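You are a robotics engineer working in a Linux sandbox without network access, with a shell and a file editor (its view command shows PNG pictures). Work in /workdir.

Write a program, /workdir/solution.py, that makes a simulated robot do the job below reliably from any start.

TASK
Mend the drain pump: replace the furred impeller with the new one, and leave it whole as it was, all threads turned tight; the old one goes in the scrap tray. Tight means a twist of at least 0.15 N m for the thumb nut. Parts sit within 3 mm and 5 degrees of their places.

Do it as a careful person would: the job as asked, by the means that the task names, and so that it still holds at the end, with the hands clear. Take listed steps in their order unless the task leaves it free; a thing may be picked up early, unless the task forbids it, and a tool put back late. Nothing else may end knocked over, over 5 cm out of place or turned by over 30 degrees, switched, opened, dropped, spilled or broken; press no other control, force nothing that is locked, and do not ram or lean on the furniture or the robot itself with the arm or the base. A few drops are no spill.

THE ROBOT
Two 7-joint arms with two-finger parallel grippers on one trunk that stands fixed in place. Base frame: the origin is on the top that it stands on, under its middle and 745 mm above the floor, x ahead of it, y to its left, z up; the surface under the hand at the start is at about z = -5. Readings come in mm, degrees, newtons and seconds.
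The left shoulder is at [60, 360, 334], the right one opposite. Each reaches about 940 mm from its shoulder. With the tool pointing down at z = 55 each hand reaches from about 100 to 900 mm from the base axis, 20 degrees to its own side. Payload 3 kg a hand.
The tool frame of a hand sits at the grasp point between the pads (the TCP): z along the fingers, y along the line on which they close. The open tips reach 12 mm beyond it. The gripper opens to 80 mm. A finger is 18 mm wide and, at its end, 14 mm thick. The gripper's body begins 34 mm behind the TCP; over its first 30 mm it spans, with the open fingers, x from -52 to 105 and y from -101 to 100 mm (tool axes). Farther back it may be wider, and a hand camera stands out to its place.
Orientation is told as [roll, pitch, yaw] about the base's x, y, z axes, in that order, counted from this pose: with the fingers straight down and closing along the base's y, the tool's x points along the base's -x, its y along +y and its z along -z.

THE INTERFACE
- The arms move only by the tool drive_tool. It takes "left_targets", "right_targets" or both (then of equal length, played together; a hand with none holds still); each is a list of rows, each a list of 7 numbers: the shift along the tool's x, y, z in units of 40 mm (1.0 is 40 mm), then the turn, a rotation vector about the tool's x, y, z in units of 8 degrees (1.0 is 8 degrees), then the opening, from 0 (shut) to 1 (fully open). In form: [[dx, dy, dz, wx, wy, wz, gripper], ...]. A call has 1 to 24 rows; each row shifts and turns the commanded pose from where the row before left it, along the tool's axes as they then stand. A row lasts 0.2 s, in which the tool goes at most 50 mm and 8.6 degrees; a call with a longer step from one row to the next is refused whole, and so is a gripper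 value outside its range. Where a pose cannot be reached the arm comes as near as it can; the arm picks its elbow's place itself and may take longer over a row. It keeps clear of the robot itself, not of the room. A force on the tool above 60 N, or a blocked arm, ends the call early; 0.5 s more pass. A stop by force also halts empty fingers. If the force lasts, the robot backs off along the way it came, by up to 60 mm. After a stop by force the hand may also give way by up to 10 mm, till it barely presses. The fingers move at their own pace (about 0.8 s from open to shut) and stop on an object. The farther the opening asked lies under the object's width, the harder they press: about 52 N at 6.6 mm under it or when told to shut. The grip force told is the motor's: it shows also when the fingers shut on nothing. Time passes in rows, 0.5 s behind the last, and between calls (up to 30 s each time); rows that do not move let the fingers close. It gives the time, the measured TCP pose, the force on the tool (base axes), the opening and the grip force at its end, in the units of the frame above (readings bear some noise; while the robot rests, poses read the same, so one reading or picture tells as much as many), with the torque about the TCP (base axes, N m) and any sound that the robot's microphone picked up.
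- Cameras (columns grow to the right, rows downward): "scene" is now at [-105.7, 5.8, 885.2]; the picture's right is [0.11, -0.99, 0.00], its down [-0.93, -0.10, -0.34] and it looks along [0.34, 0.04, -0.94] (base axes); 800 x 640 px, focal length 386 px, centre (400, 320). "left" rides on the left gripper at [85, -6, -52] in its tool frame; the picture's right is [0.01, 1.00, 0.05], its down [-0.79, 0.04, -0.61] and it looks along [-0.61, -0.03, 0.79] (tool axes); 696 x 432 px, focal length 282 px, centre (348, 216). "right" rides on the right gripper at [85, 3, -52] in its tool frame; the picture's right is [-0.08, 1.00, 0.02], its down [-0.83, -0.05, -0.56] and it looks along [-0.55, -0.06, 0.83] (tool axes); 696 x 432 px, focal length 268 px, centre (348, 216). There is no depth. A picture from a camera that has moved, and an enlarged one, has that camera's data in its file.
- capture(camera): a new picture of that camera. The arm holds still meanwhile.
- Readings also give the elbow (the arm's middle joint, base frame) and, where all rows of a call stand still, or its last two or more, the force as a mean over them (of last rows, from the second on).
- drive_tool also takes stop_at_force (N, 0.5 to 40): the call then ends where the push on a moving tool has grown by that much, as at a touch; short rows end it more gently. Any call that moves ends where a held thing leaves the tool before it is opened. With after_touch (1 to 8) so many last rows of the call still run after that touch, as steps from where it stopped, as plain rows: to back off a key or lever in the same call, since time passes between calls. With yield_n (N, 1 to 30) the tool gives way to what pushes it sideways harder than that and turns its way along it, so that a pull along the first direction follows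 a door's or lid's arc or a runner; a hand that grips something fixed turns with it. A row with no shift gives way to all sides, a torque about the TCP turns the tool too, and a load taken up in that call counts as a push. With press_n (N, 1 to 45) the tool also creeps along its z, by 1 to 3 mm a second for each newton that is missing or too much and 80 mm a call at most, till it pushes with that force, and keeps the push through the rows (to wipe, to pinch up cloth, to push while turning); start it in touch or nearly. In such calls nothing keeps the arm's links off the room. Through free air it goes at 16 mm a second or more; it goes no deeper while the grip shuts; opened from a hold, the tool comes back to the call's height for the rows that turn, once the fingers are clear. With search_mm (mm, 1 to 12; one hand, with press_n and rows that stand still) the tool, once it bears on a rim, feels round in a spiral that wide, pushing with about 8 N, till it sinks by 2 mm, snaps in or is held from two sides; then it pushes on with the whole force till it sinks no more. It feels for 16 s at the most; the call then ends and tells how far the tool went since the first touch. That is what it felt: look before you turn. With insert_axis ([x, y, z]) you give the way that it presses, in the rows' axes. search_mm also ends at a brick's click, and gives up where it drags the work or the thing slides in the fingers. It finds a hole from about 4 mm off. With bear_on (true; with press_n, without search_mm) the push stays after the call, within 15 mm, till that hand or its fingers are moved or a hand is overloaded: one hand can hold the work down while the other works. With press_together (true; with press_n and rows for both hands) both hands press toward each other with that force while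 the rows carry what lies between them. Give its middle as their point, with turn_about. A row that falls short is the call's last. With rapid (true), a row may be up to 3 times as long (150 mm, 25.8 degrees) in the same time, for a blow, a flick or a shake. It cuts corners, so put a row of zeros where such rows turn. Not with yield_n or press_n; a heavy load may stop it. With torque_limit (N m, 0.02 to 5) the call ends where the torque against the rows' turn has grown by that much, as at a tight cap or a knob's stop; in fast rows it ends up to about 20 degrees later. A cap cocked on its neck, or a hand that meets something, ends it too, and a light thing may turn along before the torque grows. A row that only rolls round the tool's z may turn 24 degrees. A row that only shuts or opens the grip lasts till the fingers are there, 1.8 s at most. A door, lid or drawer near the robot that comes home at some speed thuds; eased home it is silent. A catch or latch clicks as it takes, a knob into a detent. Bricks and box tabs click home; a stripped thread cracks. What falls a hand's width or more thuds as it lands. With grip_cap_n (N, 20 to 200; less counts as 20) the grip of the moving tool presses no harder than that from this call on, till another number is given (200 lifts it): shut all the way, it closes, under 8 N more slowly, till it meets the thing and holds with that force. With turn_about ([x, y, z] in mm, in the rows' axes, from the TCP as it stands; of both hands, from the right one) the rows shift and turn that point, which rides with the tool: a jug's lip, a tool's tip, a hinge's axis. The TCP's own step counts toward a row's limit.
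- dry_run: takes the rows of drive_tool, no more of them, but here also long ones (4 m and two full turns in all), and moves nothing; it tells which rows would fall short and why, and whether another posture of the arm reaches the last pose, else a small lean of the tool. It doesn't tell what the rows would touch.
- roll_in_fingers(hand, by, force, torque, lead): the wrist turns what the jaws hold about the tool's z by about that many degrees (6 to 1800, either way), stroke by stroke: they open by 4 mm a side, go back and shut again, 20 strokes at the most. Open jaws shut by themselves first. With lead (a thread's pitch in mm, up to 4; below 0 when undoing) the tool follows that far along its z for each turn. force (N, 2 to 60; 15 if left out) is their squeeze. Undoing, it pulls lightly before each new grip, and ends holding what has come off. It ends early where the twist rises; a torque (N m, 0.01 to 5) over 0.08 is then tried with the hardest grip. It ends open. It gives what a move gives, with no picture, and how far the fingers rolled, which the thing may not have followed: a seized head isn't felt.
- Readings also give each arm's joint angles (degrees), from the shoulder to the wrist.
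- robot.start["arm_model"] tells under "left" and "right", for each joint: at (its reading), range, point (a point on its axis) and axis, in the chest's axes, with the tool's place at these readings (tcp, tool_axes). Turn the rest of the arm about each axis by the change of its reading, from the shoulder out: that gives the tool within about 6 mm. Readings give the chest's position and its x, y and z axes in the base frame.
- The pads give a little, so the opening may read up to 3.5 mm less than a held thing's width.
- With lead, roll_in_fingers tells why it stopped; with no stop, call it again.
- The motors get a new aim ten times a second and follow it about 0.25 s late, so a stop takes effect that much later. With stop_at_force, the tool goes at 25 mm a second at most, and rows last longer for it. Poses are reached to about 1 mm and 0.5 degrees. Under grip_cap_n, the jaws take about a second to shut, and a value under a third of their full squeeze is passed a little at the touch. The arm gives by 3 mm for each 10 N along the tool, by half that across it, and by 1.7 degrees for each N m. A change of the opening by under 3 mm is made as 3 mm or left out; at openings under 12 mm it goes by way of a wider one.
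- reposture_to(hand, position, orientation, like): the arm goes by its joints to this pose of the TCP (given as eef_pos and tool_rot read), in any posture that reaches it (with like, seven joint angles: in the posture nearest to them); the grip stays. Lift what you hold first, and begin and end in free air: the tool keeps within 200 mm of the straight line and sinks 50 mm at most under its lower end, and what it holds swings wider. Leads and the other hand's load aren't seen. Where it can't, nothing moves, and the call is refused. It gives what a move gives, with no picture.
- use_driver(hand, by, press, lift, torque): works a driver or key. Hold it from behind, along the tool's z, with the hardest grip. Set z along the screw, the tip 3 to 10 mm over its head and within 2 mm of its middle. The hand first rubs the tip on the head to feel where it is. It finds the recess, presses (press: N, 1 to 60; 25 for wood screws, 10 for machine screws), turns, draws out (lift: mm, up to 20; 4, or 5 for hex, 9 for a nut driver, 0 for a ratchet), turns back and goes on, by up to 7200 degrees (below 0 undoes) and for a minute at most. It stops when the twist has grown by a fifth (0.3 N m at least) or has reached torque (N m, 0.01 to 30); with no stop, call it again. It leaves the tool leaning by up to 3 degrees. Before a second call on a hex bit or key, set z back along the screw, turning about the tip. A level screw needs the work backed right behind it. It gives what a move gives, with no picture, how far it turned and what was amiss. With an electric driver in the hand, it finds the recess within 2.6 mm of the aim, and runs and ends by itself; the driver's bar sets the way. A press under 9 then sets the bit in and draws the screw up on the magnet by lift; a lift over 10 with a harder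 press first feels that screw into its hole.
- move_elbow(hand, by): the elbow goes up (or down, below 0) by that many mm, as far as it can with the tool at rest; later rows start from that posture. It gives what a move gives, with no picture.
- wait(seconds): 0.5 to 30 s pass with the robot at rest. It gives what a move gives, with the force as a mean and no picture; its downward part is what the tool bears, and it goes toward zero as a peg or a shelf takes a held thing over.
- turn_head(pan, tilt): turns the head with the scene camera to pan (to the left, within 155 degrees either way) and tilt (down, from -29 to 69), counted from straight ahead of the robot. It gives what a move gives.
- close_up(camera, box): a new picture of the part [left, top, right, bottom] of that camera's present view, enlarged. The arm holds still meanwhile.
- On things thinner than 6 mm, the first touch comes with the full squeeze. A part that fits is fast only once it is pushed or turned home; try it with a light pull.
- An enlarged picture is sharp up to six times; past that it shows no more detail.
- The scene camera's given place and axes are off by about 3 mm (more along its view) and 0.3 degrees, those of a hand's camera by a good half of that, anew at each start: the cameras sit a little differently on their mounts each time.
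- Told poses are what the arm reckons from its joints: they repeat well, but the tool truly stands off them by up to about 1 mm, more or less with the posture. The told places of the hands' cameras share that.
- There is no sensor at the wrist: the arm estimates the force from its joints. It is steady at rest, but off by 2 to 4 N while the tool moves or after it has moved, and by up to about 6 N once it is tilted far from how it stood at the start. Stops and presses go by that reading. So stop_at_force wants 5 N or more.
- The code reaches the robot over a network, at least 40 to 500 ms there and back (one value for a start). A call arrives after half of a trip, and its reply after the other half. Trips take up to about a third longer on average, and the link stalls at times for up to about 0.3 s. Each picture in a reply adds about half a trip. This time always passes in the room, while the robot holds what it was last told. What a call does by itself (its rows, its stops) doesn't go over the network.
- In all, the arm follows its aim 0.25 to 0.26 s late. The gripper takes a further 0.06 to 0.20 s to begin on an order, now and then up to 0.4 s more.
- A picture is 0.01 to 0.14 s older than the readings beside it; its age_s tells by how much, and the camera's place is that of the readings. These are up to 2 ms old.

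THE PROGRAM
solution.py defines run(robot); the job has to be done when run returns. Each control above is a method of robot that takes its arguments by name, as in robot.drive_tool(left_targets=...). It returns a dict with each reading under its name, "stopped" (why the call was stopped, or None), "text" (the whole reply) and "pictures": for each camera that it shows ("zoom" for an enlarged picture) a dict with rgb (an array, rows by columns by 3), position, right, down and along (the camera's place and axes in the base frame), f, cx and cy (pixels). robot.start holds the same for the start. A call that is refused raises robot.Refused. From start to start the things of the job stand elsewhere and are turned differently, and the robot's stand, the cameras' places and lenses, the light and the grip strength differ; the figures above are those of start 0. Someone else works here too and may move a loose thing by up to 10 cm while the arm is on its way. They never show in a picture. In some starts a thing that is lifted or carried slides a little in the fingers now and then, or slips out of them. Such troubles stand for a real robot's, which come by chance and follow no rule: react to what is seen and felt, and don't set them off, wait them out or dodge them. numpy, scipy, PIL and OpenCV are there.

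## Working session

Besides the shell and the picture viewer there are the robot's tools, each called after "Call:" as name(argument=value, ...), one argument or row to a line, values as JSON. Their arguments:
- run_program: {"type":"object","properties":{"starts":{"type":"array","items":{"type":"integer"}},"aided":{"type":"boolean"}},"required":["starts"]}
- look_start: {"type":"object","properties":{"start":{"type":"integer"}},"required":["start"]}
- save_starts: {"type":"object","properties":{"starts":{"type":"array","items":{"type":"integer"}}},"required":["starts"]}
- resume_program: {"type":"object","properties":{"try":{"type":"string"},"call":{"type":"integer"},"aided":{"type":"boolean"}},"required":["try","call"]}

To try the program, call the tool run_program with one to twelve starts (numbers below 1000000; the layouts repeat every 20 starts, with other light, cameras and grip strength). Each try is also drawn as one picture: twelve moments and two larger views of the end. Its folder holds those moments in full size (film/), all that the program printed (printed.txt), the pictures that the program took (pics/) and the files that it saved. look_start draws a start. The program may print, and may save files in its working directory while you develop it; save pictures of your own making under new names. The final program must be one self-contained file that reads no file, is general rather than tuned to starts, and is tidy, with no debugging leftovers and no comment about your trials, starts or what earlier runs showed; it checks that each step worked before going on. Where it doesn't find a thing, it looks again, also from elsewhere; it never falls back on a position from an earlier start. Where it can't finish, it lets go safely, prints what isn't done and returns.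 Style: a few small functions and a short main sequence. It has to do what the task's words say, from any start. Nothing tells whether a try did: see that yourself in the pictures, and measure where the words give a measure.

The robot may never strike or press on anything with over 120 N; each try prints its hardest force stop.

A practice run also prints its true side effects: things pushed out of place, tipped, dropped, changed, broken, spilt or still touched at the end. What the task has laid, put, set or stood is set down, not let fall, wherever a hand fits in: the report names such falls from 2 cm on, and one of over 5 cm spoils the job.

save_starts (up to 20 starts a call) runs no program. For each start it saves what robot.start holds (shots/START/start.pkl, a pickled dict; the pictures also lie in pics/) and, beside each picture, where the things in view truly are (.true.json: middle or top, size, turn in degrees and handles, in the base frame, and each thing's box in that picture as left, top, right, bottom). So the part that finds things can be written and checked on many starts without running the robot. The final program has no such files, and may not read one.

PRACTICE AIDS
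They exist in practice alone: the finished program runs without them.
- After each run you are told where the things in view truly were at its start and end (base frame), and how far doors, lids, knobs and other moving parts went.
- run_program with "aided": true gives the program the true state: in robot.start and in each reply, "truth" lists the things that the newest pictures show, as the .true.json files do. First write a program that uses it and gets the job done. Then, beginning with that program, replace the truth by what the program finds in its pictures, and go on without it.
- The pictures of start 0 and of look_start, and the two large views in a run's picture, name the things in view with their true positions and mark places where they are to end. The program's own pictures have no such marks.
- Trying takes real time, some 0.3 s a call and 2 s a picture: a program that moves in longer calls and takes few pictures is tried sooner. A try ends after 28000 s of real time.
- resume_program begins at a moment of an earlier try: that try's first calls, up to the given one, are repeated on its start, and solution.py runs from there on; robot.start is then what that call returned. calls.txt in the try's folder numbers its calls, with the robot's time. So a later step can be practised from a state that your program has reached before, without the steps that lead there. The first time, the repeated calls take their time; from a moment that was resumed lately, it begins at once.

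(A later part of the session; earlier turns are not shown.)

```bash
cd /workdir && ls && cat dev/base.py && ls runs
```

```text
dev
pics
runs
shots
solution.py
start0
tmp
import numpy as np, cv2, pickle
from scipy.spatial.transform import Rotation as Rot
DOWN = np.diag([-1.0, 1.0, -1.0])
def rot(rpy): return Rot.from_euler('xyz', rpy, degrees=True).as_matrix() @ DOWN
def brief(r, h):
    return f"t={r['time_s']} p={r[h+'_eef_pos']} r={r[h+'_tool_rot']} F={r[h+'_ft_force']} T={r[h+'_ft_torque']} gap={r[h+'_finger_gap']} gf={r[h+'_gripper_force']} {(r['stopped'] or '').split('; the commanded')[0]}".replace(', ',',')
KNOWN=('time_s','left_','right_','chest','head')
def extra(r): return ' | '.join(l.replace("joints allow a turn about the tool's z of",'') for l in r['text'].split('\n') if not l.startswith(KNOWN+('stopped','stops so')))
class Arm:
    def __init__(s, robot, h):
        s.robot, s.h = robot, h
        s.r = robot.start; s.sync(); s.g = min(1,s.r[h+'_finger_gap']/80)
        if s.r[h+'_gripper_force']>3: s.g=0
    def sync(s):
        s.p = np.array(s.r[s.h+'_eef_pos'], float); s.R = rot(s.r[s.h+'_tool_rot'])
    @property
    def pos(s): return np.array(s.r[s.h+'_eef_pos'], float)
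    def rows(s, p, R, g, step=40, turn=8):
        p = np.array(p, float)
        w = Rot.from_matrix(s.R.T @ R).as_rotvec()
        n = max(1, int(np.ceil(np.linalg.norm(p - s.p)/step)), int(np.ceil(np.degrees(np.linalg.norm(w))/turn)))
        out = []
        for i in range(n):
            Ri = s.R @ Rot.from_rotvec(w*i/n).as_matrix()
            out.append([*map(float, Ri.T @ (p - s.p)/n/40), *map(float, np.degrees(w)/n/8), float(g)])
        return out
    def drive(s, rows, tag='', **kw):
        s.r = s.robot.drive_tool(**{s.h+'_targets': rows}, **kw)
        print(tag, brief(s.r, s.h), extra(s.r))
        if 'passed its limit' in (s.r['stopped'] or '') or 'out of reach' in s.r['text']: raise SystemError('abort')
        return s.r
    def go(s, p=None, rpy=None, g=None, step=40, turn=8, **kw):
        p = s.p if p is None else np.array(p, float); R = s.R if rpy is None else rot(rpy)
        if g is not None: s.g = g/80
        rows = s.rows(p, R, s.g, step, turn)
        for i in range(0, len(rows), 24):
            s.drive(rows[i:i+24], f'go {np.round(p,1)}', **kw)
            if s.r['stopped']:
                s.sync(); return s.r
        s.p, s.R = p, R
        return s.r
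    def grip(s, g, **kw):
        s.g = g/80
        return s.drive([[0]*6+[s.g]], f'grip {g}', **kw)
    def call(s, name, **kw):
        s.r = getattr(s.robot, name)(**kw)
        print(name, kw, brief(s.r, s.h), extra(s.r)); s.sync()
        return s.r
def things(r, name): return [t for t in r.get('truth', []) if t['name']==name and 'centre' in t]

def truth(r, skip=('leaflet','scrap tray')): print('   TRUTH',' '.join(f"{t['name'].split()[0]}{[int(v) for v in t['centre']]}y{t['yaw']:.0f}t{t['tilt']}" for t in r.get('truth',[]) if 'centre' in t and t['name'] not in skip))
def quiet(A, rows, **kw):
    A.r = A.robot.drive_tool(**{A.h+'_targets': rows}, **kw)
    if 'passed its limit' in (A.r['stopped'] or '') or 'out of reach' in A.r['text']: print(A.r['text']); raise SystemError('abort')
def settle(A, p, rpy, tol=0.25, n=5):
    errs=[]
    for i in range(n):
        A.sync(); rows=A.rows(p, rot(rpy), A.g, step=15)
        for k in range(0,len(rows),24): quiet(A, rows[k:k+24])
        e=A.pos-p; errs.append(np.round(e,1).tolist())
        if np.abs(e[:2]).max()<=tol: break
    A.sync(); print('settle',errs,A.r[A.h+'_tool_rot'])
002_start0
003_start0
004_start0
005_start0
006_start0
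007_start0
008_start0
008_start1
008_start11
008_start12
008_start13
008_start14
008_start17
008_start3
008_start5
008_start7
009_start11
009_start12
009_start5
009_start6
009_start8
010_start10
010_start15
010_start16
010_start18
010_start19
010_start2
010_start4
010_start9
```

```bash
cd /workdir && cat dev/geo.py dev/g3.py dev/vt.py dev/mont.py dev/kin.py; cat solution.py | tail -60
```

```text
from vt import *
from scipy.optimize import least_squares
from scipy.spatial.transform import Rotation as Rot
def project(pic,P,d=np.zeros(3)):
    q=P-pic['position']; q=np.stack([q@pic['right'],q@pic['down'],q@pic['along']],-1)-d
    return q[...,:2]/q[...,2:]*pic['f']+[pic['cx']-.5,pic['cy']-.5]
def ring(c,r,n=40,a0=0,a1=360,ax=(0,1)):
    a=np.radians(np.linspace(a0,a1,n,endpoint=False))[:,None]+[0,0.01]; P=np.zeros((n,2,3))+c
    P[...,ax[0]]+=r*np.cos(a); P[...,ax[1]]+=r*np.sin(a); return P
def line(a,b,n=10):
    t=np.linspace(0,1,n)[:,None]+[0,.01]; return np.array(a)+t[...,None]*(np.array(b)-np.array(a))
def fit(pics,model,x0,sig,reaches=(10,7,5,3,3,2,2)):
    x=np.array(x0,float); ims=[cv2.GaussianBlur(np.sqrt(p['rgb'].astype('f4')+8),(0,0),0.9) for p in pics]
    for reach in reaches:
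        T=[]
        for i,p in enumerate(pics):
            uv=model(x,i); t=uv[:,1]-uv[:,0]; t/=np.linalg.norm(t,axis=1)[:,None]; n=t[:,::-1]*[1,-1]; uv=uv[:,0]
            st=np.arange(-reach,reach+.01,.25); q=(uv[:,None]+n[:,None]*st[:,None])
            S=lambda q: cv2.remap(ims[i],q.astype('f4'),None,1,borderMode=cv2.BORDER_REPLICATE)
            g=np.linalg.norm(sum(S(q+(n*.7+k*t)[:,None])-S(q+(k*t-n*.7)[:,None]) for k in(-2,0,2))/3,axis=2)
            j=(g*np.exp(-(st/reach)**2/2)).argmax(1); m=g[np.arange(len(j)),j]
            w=np.clip(m/.5,0,1)*(j>0)*(j<len(st)-1)*(uv>2).all(1)*(uv<np.array(p['rgb'].shape[1::-1])-3).all(1)
            T.append((uv+n*st[j][:,None],n*w[:,None]))
        r=least_squares(lambda x:np.concatenate([((model(x,i)[:,0]-a)*n).sum(1) for i,(a,n) in enumerate(T)]+[(x-x0)/sig]),x,loss='cauchy',f_scale=max(.5,reach/4),max_nfev=12); x=r.x
    return x,np.median(np.abs(r.fun))
from geo import *
import pickle
D=np.diag([-1.,1,-1])
src=open('g2.py').read()
def pads(G,gap=80):
    w,zt,zb,t,t2,g,x0,t3=G; E=[line([w,g+1.5,zt],[w,t-1,zt],8),line([w,t3,zt-2],[w,t,zb+2],12),line([w-2,t2,zb],[-w+2,t2,zb],8),line([-w,g+1.5,zb],[-w,t2-1.5,zb],8),line([-w,g,zb+1],[-w,g,zb+5],4)]
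    E=np.concatenate(E)+[x0,gap/2,0]; return np.concatenate([E,E*[1,-1,1]])
exec(src[src.index('def coarse'):src.index('for it in')].replace('pads(G)','pads(G,p["gap"])'))
def intool(p):
    p=dict(p); R=p['R']; p['position']=R.T@(p['position']-p['tcp'])
    for k in('right','down','along'): p[k]=R.T@p[k]
    return p
G=np.array([7.3,11,-6,10.6,8.1,-.2,-1.7,10.6]); Gs=[]; out=[]
for run in sorted(glob.glob('../runs/010_*')):
    s=int(run.split('start')[1]); log=pickle.load(open(run+'/log.pkl','rb'))
    for p in log: p['R']=Rot.from_euler('xyz',p['rpy'],degrees=True).as_matrix()@D
    fp=[intool(log[0]),intool(log[2])]; A=np.array([fp[0][k] for k in('right','down','along')])
    ds=[fit([p],lambda x,i:project(p,pads(G,p['gap']),x),coarse(p,G),5,(3,2,2))[0] for p in fp]
    pics=log[3:]
    N=np.array(sorted([[*t['centre'][:2],t['foot_top_z'][1]] for t in truth(s) if t['name']=='thumb nut'],key=lambda c:c[1]))
    top=[t for t in truth(s) if 'housing' in t['name']][0]['foot_top_z'][1]
    def model(x,i,free=True):
        c=np.r_[(x[0:2]+x[3:5])/2,x[6]]; k=np.linalg.norm(x[:2]-x[3:5])/96
        P=np.concatenate([ring(x[0:3],10.67*k),ring(x[3:6],10.67*k),ring(x[0:3],2.57*k,20),ring(x[3:6],2.57*k,20),ring(c,8.53*k),ring(c,12.2*k)])
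        return project(pics[i],P,ds[0]+(A@[x[7],x[8],0] if free else 0))
    x,e=fit(pics,model,[*N.ravel(),top,0,0],30)
    k=np.linalg.norm(x[:2]-x[3:5])/96
    print(s,'pad',np.round(A.T@ds[0],2),'20-80',np.round(A.T@(ds[1]-ds[0]),2),'extra',np.round(x[7:],2),'err',np.round(x[:7]-[*N.ravel(),top],1),'k %.3f e %.2f'%(k,e),'H',top-truth(s)[0]['foot_top_z'][0])
import json, glob, cv2, numpy as np
def load(f):
    d=json.load(open(f[:-4]+'.json')); d={k:(np.array(v,float) if isinstance(v,list) else v) for k,v in d.items()}
    d['rgb']=cv2.imread(f)[...,::-1].copy(); d['file']=f; return d
def truth(s):
    T=json.load(open(f'/workdir/shots/{s%20}/pics/000_scene.true.json'))['things']; return T
def tile(ims,cols,out='/workdir/tmp/a.png'):
    h=max(i.shape[0] for i in ims); w=max(i.shape[1] for i in ims)
    ims=[np.pad(i,((0,h-i.shape[0]),(0,w-i.shape[1]),(0,0))) for i in ims]; ims+=[ims[0]*0]*(-len(ims)%cols)
    cv2.imwrite(out,np.vstack([np.hstack(ims[i:i+cols]) for i in range(0,len(ims),cols)])[...,::-1])
def dots(im,uv,c=(0,255,0)):
    for u,v in uv:
        if abs(u)<5000 and abs(v)<5000: cv2.circle(im,(int(u*16),int(v*16)),8,c,-1,cv2.LINE_AA,4)
    return im
import sys, cv2, numpy as np, os
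out, cols, w = sys.argv[1], int(sys.argv[2]), int(sys.argv[3])
ims=[]
for f in sys.argv[4:]:
    i=cv2.imread(f); i=cv2.resize(i,(w,int(i.shape[0]*w/i.shape[1])),interpolation=cv2.INTER_AREA if w<i.shape[1] else cv2.INTER_CUBIC)
    p=f.split('/'); lab=(p[-3].split('_')[-1][5:]+':' if len(p)>2 else '')+p[-1][:-4]
    cv2.putText(i,lab,(4,16),0,0.5,(0,255,255),1); ims.append(i)
rows=[]
for k in range(0,len(ims),cols):
    r=ims[k:k+cols]; h=max(i.shape[0] for i in r)
    r=[np.pad(i,((0,h-i.shape[0]),(0,0),(0,0))) for i in r]+[np.zeros((h,w,3),np.uint8)]*(cols-len(r))
    rows.append(np.hstack(r))
cv2.imwrite(out,np.vstack(rows))
import pickle, numpy as np
from scipy.spatial.transform import Rotation as Rot
from scipy.optimize import least_squares
M=pickle.load(open('/workdir/shots/0/start.pkl','rb'))['arm_model']
def fk(h,q):
    m=M[h]; R=np.eye(3); t=np.zeros(3); pts=[]
    for a,p,d in zip(m['axis'],m['point'],np.radians(np.array(q)-m['at'])):
        p=np.array(p); pts.append(R@p+t+[0,0,334])
        Ri=Rot.from_rotvec(np.array(a)*d).as_matrix(); t=t+R@(p-Ri@p); R=R@Ri
    return R@m['tcp']+t+[0,0,334], R@np.array(m['tool_axes']).T, np.array(pts)
def ik(h,p,R,q0,j1=None):
    def f(q):
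        a,b,_=fk(h,q)
        return np.r_[a-p,200*Rot.from_matrix(b@R.T).as_rotvec(),(q[0]-j1) if j1 is not None else 0]
    lo,hi=np.array(M[h]['range']).T
    r=least_squares(f,q0,bounds=(lo,hi)); return r.x,r.cost
if __name__=='__main__':
    D=np.diag([-1.,1,-1])
    for p in ([430,-380,480],[500,-400,450],[520,-420,420],[480,-440,440]):
      for j1 in (30,50,70):
        q,c=ik('right',np.array(p),D,[j1,-15,-j1,115,0,70,0],j1); print(p,np.round(q),round(c,2),np.round(fk('right',q)[2][[2,3,4]]).tolist())
            out.append([*map(float, Ri.T @ (p - s.p)/n/40), *map(float, np.degrees(w)/n/8), float(g)])
        return out
    def drive(s, rows, tag='', **kw):
        s.r = s.robot.drive_tool(**{s.h+'_targets': rows}, **kw)
        print(tag, brief(s.r, s.h), extra(s.r))
        if 'passed its limit' in (s.r['stopped'] or '') or 'out of reach' in s.r['text']: raise SystemError('abort')
        return s.r
    def go(s, p=None, rpy=None, g=None, step=40, turn=8, **kw):
        p = s.p if p is None else np.array(p, float); R = s.R if rpy is None else rot(rpy)
        if g is not None: s.g = g/80
        rows = s.rows(p, R, s.g, step, turn)
        for i in range(0, len(rows), 24):
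            s.drive(rows[i:i+24], f'go {np.round(p,1)}', **kw)
            if s.r['stopped']:
                s.sync(); return s.r
        s.p, s.R = p, R
        return s.r
    def grip(s, g, **kw):
        s.g = g/80
        return s.drive([[0]*6+[s.g]], f'grip {g}', **kw)
    def call(s, name, **kw):
        s.r = getattr(s.robot, name)(**kw)
        print(name, kw, brief(s.r, s.h), extra(s.r)); s.sync()
        return s.r
def things(r, name): return [t for t in r.get('truth', []) if t['name']==name and 'centre' in t]

def truth(r, skip=('leaflet','scrap tray')): print('   TRUTH',' '.join(f"{t['name'].split()[0]}{[int(v) for v in t['centre']]}y{t['yaw']:.0f}t{t['tilt']}" for t in r.get('truth',[]) if 'centre' in t and t['name'] not in skip))
def quiet(A, rows, **kw):
    A.r = A.robot.drive_tool(**{A.h+'_targets': rows}, **kw)
    if 'passed its limit' in (A.r['stopped'] or '') or 'out of reach' in A.r['text']: print(A.r['text']); raise SystemError('abort')
def settle(A, p, rpy, tol=0.25, n=5):
    errs=[]
    for i in range(n):
        A.sync(); rows=A.rows(p, rot(rpy), A.g, step=15)
        for k in range(0,len(rows),24): quiet(A, rows[k:k+24])
        e=A.pos-p; errs.append(np.round(e,1).tolist())
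        if np.abs(e[:2]).max()<=tol: break
    A.sync(); print('settle',errs,A.r[A.h+'_tool_rot'])
def run(robot):
    import io,contextlib
    R = Arm(robot,'right'); L=Arm(robot,'left')
    nuts=np.array(sorted([t['centre'] for t in things(robot.start,'thumb nut')], key=lambda c:c[1])); c=nuts.mean(0)
    log=[]
    def see(A,box=None):
        p=robot.close_up(camera=A.h,box=box)['pictures']['zoom'] if box else robot.capture(camera=A.h)['pictures'][A.h]
        log.append(dict(p,h=A.h,tcp=A.pos,rpy=A.r[A.h+'_tool_rot'],gap=A.r[A.h+'_finger_gap']))
    with contextlib.redirect_stdout(io.StringIO()):
        for A,s in ((R,-1),(L,1)):
            A.go([*A.p[:2],430]); A.go([520,s*380,430]); A.call('reposture_to',hand=A.h,position=[520,s*380,430],orientation=[0,0,0],like=[60,-32,-50,122,-25,80,20])
        robot.turn_head(pan=0,tilt=66)
        r=robot.close_up(camera='scene',box=[200,170,600,490])
        R.go([330,0,350],[0,0,20])
        R.go([300,0,250],[0,0,90])
        see(R); see(L)
        R.grip(20); see(R); R.grip(80)
        for yaw,d in ((10,[0,-50,65]),(10,[0,50,65]),(100,[0,0,90]),(190,[0,50,65]),(190,[0,-50,65])):
            try: R.go(c+d,[0,0,yaw])
            except SystemError: open('why.txt','a').write(R.r['text']); R.sync()
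            see(R,[116,60,580,348])
    pickle.dump(log,open('log.pkl','wb'))
```

View /workdir/start0/pics/000_scene.png

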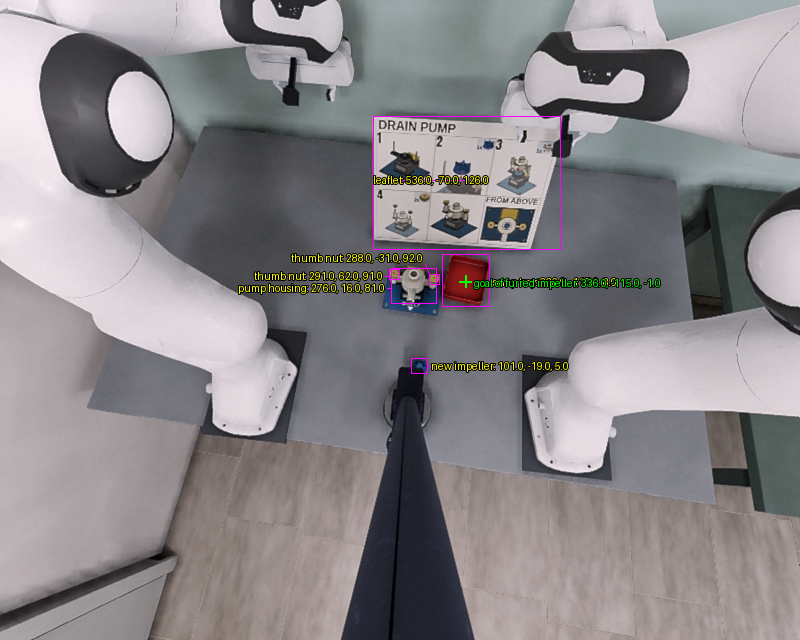

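```bash
cd /workdir && ls runs/008_start0/pics runs/010_start2/pics runs/003_start0/pics runs/005_start0/pics runs/006_start0/pics runs/007_start0/pics | grep -v json | tr '\n' ' '; cat dev/g2.py | sed -n 1,60p; python3 dev/mont.py tmp/a.png 4 480 $(for d in runs/008_* runs/010_*; do ls $d/pics/*zoom.png | head -1; done | head -16)
```

```text
runs/003_start0/pics: 000_left.png 000_right.png 000_scene.png 005_right.png 007_right.png 009_right.png 012_right.png 015_right.png 018_right.png 021_right.png 023_right.png 027_right.png 031_right.png 034_right.png 036_right.png 038_right.png 041_right.png 043_right.png 045_right.png 047_right.png 049_right.png 054_right.png 057_right.png 059_right.png 060_zoom.png  runs/005_start0/pics: 000_left.png 000_right.png 000_scene.png 007_zoom.png 020_zoom.png 023_zoom.png 026_zoom.png 035_zoom.png 043_zoom.png 055_zoom.png 058_zoom.png 061_zoom.png 069_zoom.png 073_right.png 076_right.png 079_right.png 086_right.png 089_right.png 090_zoom.png 092_zoom.png  runs/006_start0/pics: 095_right.png 097_zoom.png 099_zoom.png 107_zoom.png 108_zoom.png 110_zoom.png 112_zoom.png 116_right.png 119_scene.png  runs/007_start0/pics: 102_zoom.png 104_zoom.png 113_zoom.png 118_zoom.png 128_zoom.png 138_zoom.png 145_zoom.png 162_zoom.png 166_zoom.png 173_zoom.png 177_zoom.png 180_zoom.png 183_zoom.png 189_zoom.png 193_zoom.png 200_zoom.png 203_zoom.png 220_zoom.png 222_zoom.png 225_zoom.png 228_zoom.png 231_zoom.png  runs/008_start0/pics: 000_left.png 000_right.png 000_scene.png 007_scene.png 008_zoom.png 054_zoom.png 056_zoom.png 059_zoom.png  runs/010_start2/pics: 000_left.png 000_right.png 000_scene.png 009_zoom.png 013_right.png 014_left.png 016_right.png 020_zoom.png 022_zoom.png 025_zoom.png 027_zoom.png 029_zoom.png from geo import *
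import pickle
D=np.diag([-1.,1,-1])
pics=[]
for s in range(20):
    d=pickle.load(open(f'../shots/{s}/start.pkl','rb'))
    for h in ('right','left'):
        p=dict(d['pictures'][h]); R=Rot.from_euler('xyz',d[h+'_tool_rot'],degrees=True).as_matrix()@D
        p['position']=R.T@(p['position']-d[h+'_eef_pos'])
        for k in('right','down','along'): p[k]=R.T@p[k]
        p['s']=s;p['gap']=d[h+'_finger_gap']; pics.append(p)
def pads(G):
    w,zt,zb,t,t2,g=G; E=[line([w,g+1.5,zt],[w,40+t-1,zt],8),line([w,40+t,zt-2],[w,40+t,zb+2],12),line([w-2,40+t2,zb],[-w+2,40+t2,zb],8),line([-w,g+1.5,zb],[-w,40+t-1.5,zb],8),line([-w,g,zb+1],[-w,g,zb+6],4),line([w-1,g,zt],[w-5,g,zt],4)]
    E=np.concatenate(E); return np.concatenate([E,E*[1,-1,1]])
G=np.array([7.5,12,-4.5,10.4,8.5,39.8])
import sys
def coarse(p,G):
    im=cv2.GaussianBlur(np.sqrt(p['rgb'].astype('f4').mean(2)+8),(0,0),1.2); gx=cv2.Sobel(im,-1,1,0)/8; gy=cv2.Sobel(im,-1,0,1)/8
    ds=np.stack(np.meshgrid(np.arange(-5,5.1,.5),np.arange(-5,5.1,.5),np.arange(-7,7.1,1)),-1).reshape(-1,3)
    uv=project(p,pads(G)[None],ds[:,None,None]); t=uv[:,:,1]-uv[:,:,0]; t/=np.linalg.norm(t,axis=-1,keepdims=True); q=uv[:,:,0].astype('f4')
    return ds[np.minimum(np.abs(cv2.remap(gx,q,None,1)*t[...,1]-cv2.remap(gy,q,None,1)*t[...,0]),1.5).mean(1).argmax()]
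for it in range(3):
    ds=[fit([p],lambda x,i:project(p,pads(G),x),coarse(p,G),5,(3,2,2))[0] for p in pics]
    x,e=fit(pics,lambda x,i:project(pics[i],pads(x[:6])+[x[6],0,0],ds[i]),[*G,0],5,(4,3,2,2))
    G=x[:6]
    dt=np.array([np.array([p['right'],p['down'],p['along']]).T@d for p,d in zip(pics,ds)])
    print(np.round(x,2),e,'mean',dt.mean(0).round(2),'sd',dt.std(0).round(2),np.std(ds,0).round(2))
    G[1:3]+=12-G[1]
print([p['gap'] for p in pics][:10]); print(np.round([p['position'] for p in pics][:6],1).tolist())
tile([cv2.resize(p['rgb'][230:400,130:600],None,fx=3,fy=3,interpolation=cv2.INTER_CUBIC) for p in pics[:0]]+[dots(cv2.resize(p['rgb'][260:390,130:600],None,fx=3,fy=3,interpolation=cv2.INTER_CUBIC),(project(p,pads(G),d)[:,0]-[130,260])*3+1) for p,d in list(zip(pics,ds))[:6:5]],1)
```

View /workdir/tmp/a.png

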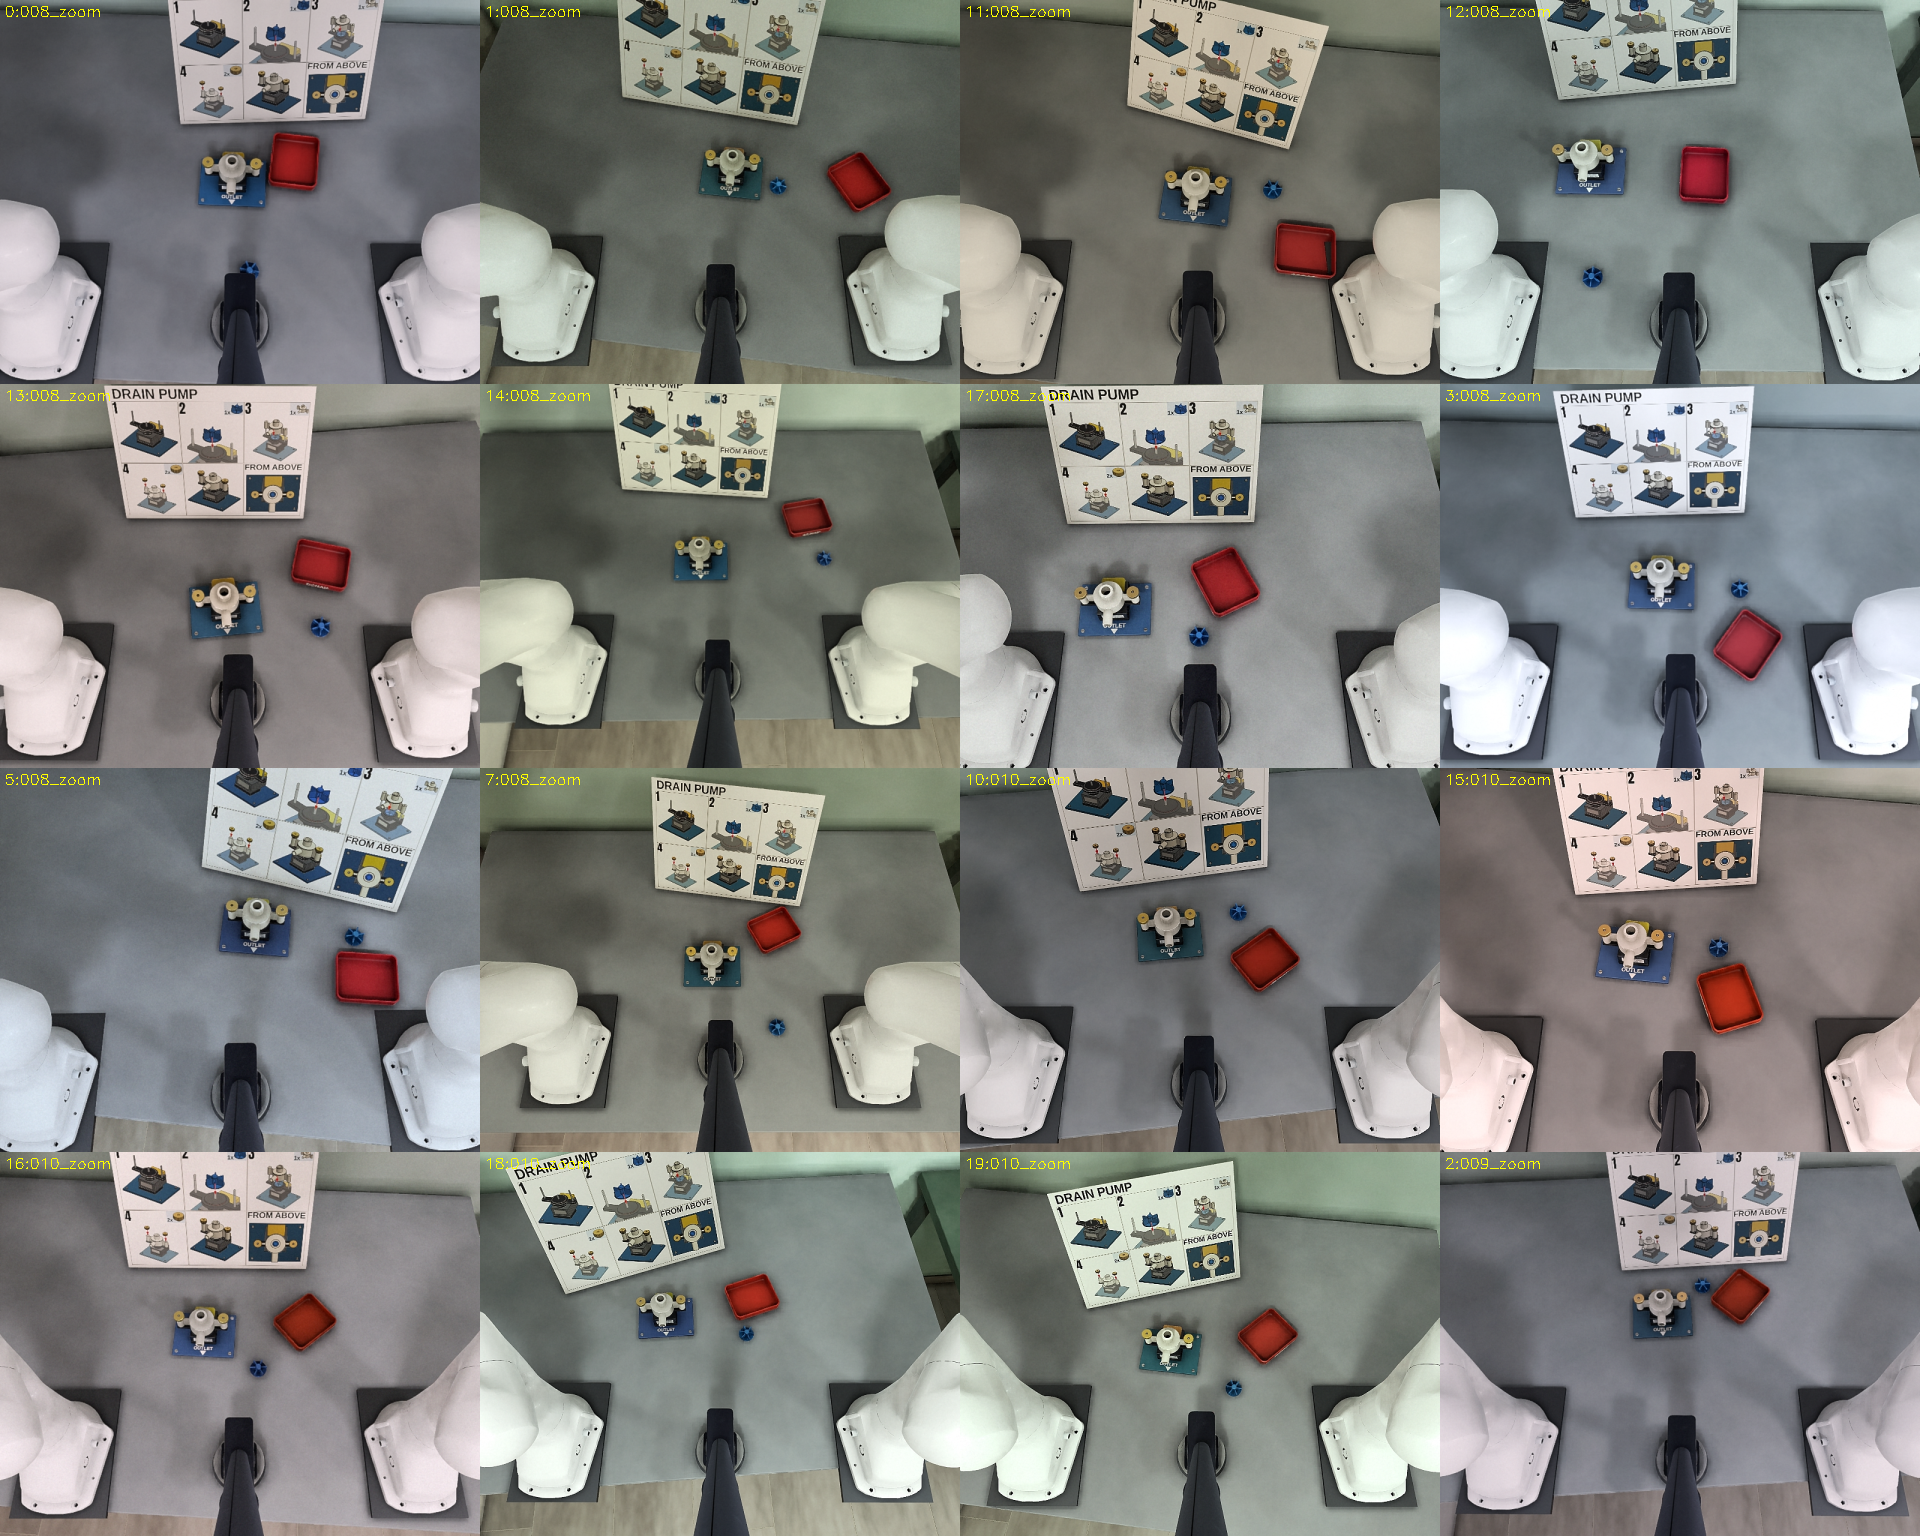

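```bash
cd /workdir && python3 dev/mont.py tmp/a.png 3 640 runs/005_start0/pics/{007,020,026,035,058,069}_zoom.png runs/005_start0/pics/{073,076,079,086,089}_right.png runs/005_start0/pics/092_zoom.png; python3 dev/mont.py tmp/b.png 3 640 runs/006_start0/pics/{097,099,107,110}_zoom.png runs/007_start0/pics/{113,118,128,162,173,200,220,228}_zoom.png
```

```text
(no output)
```

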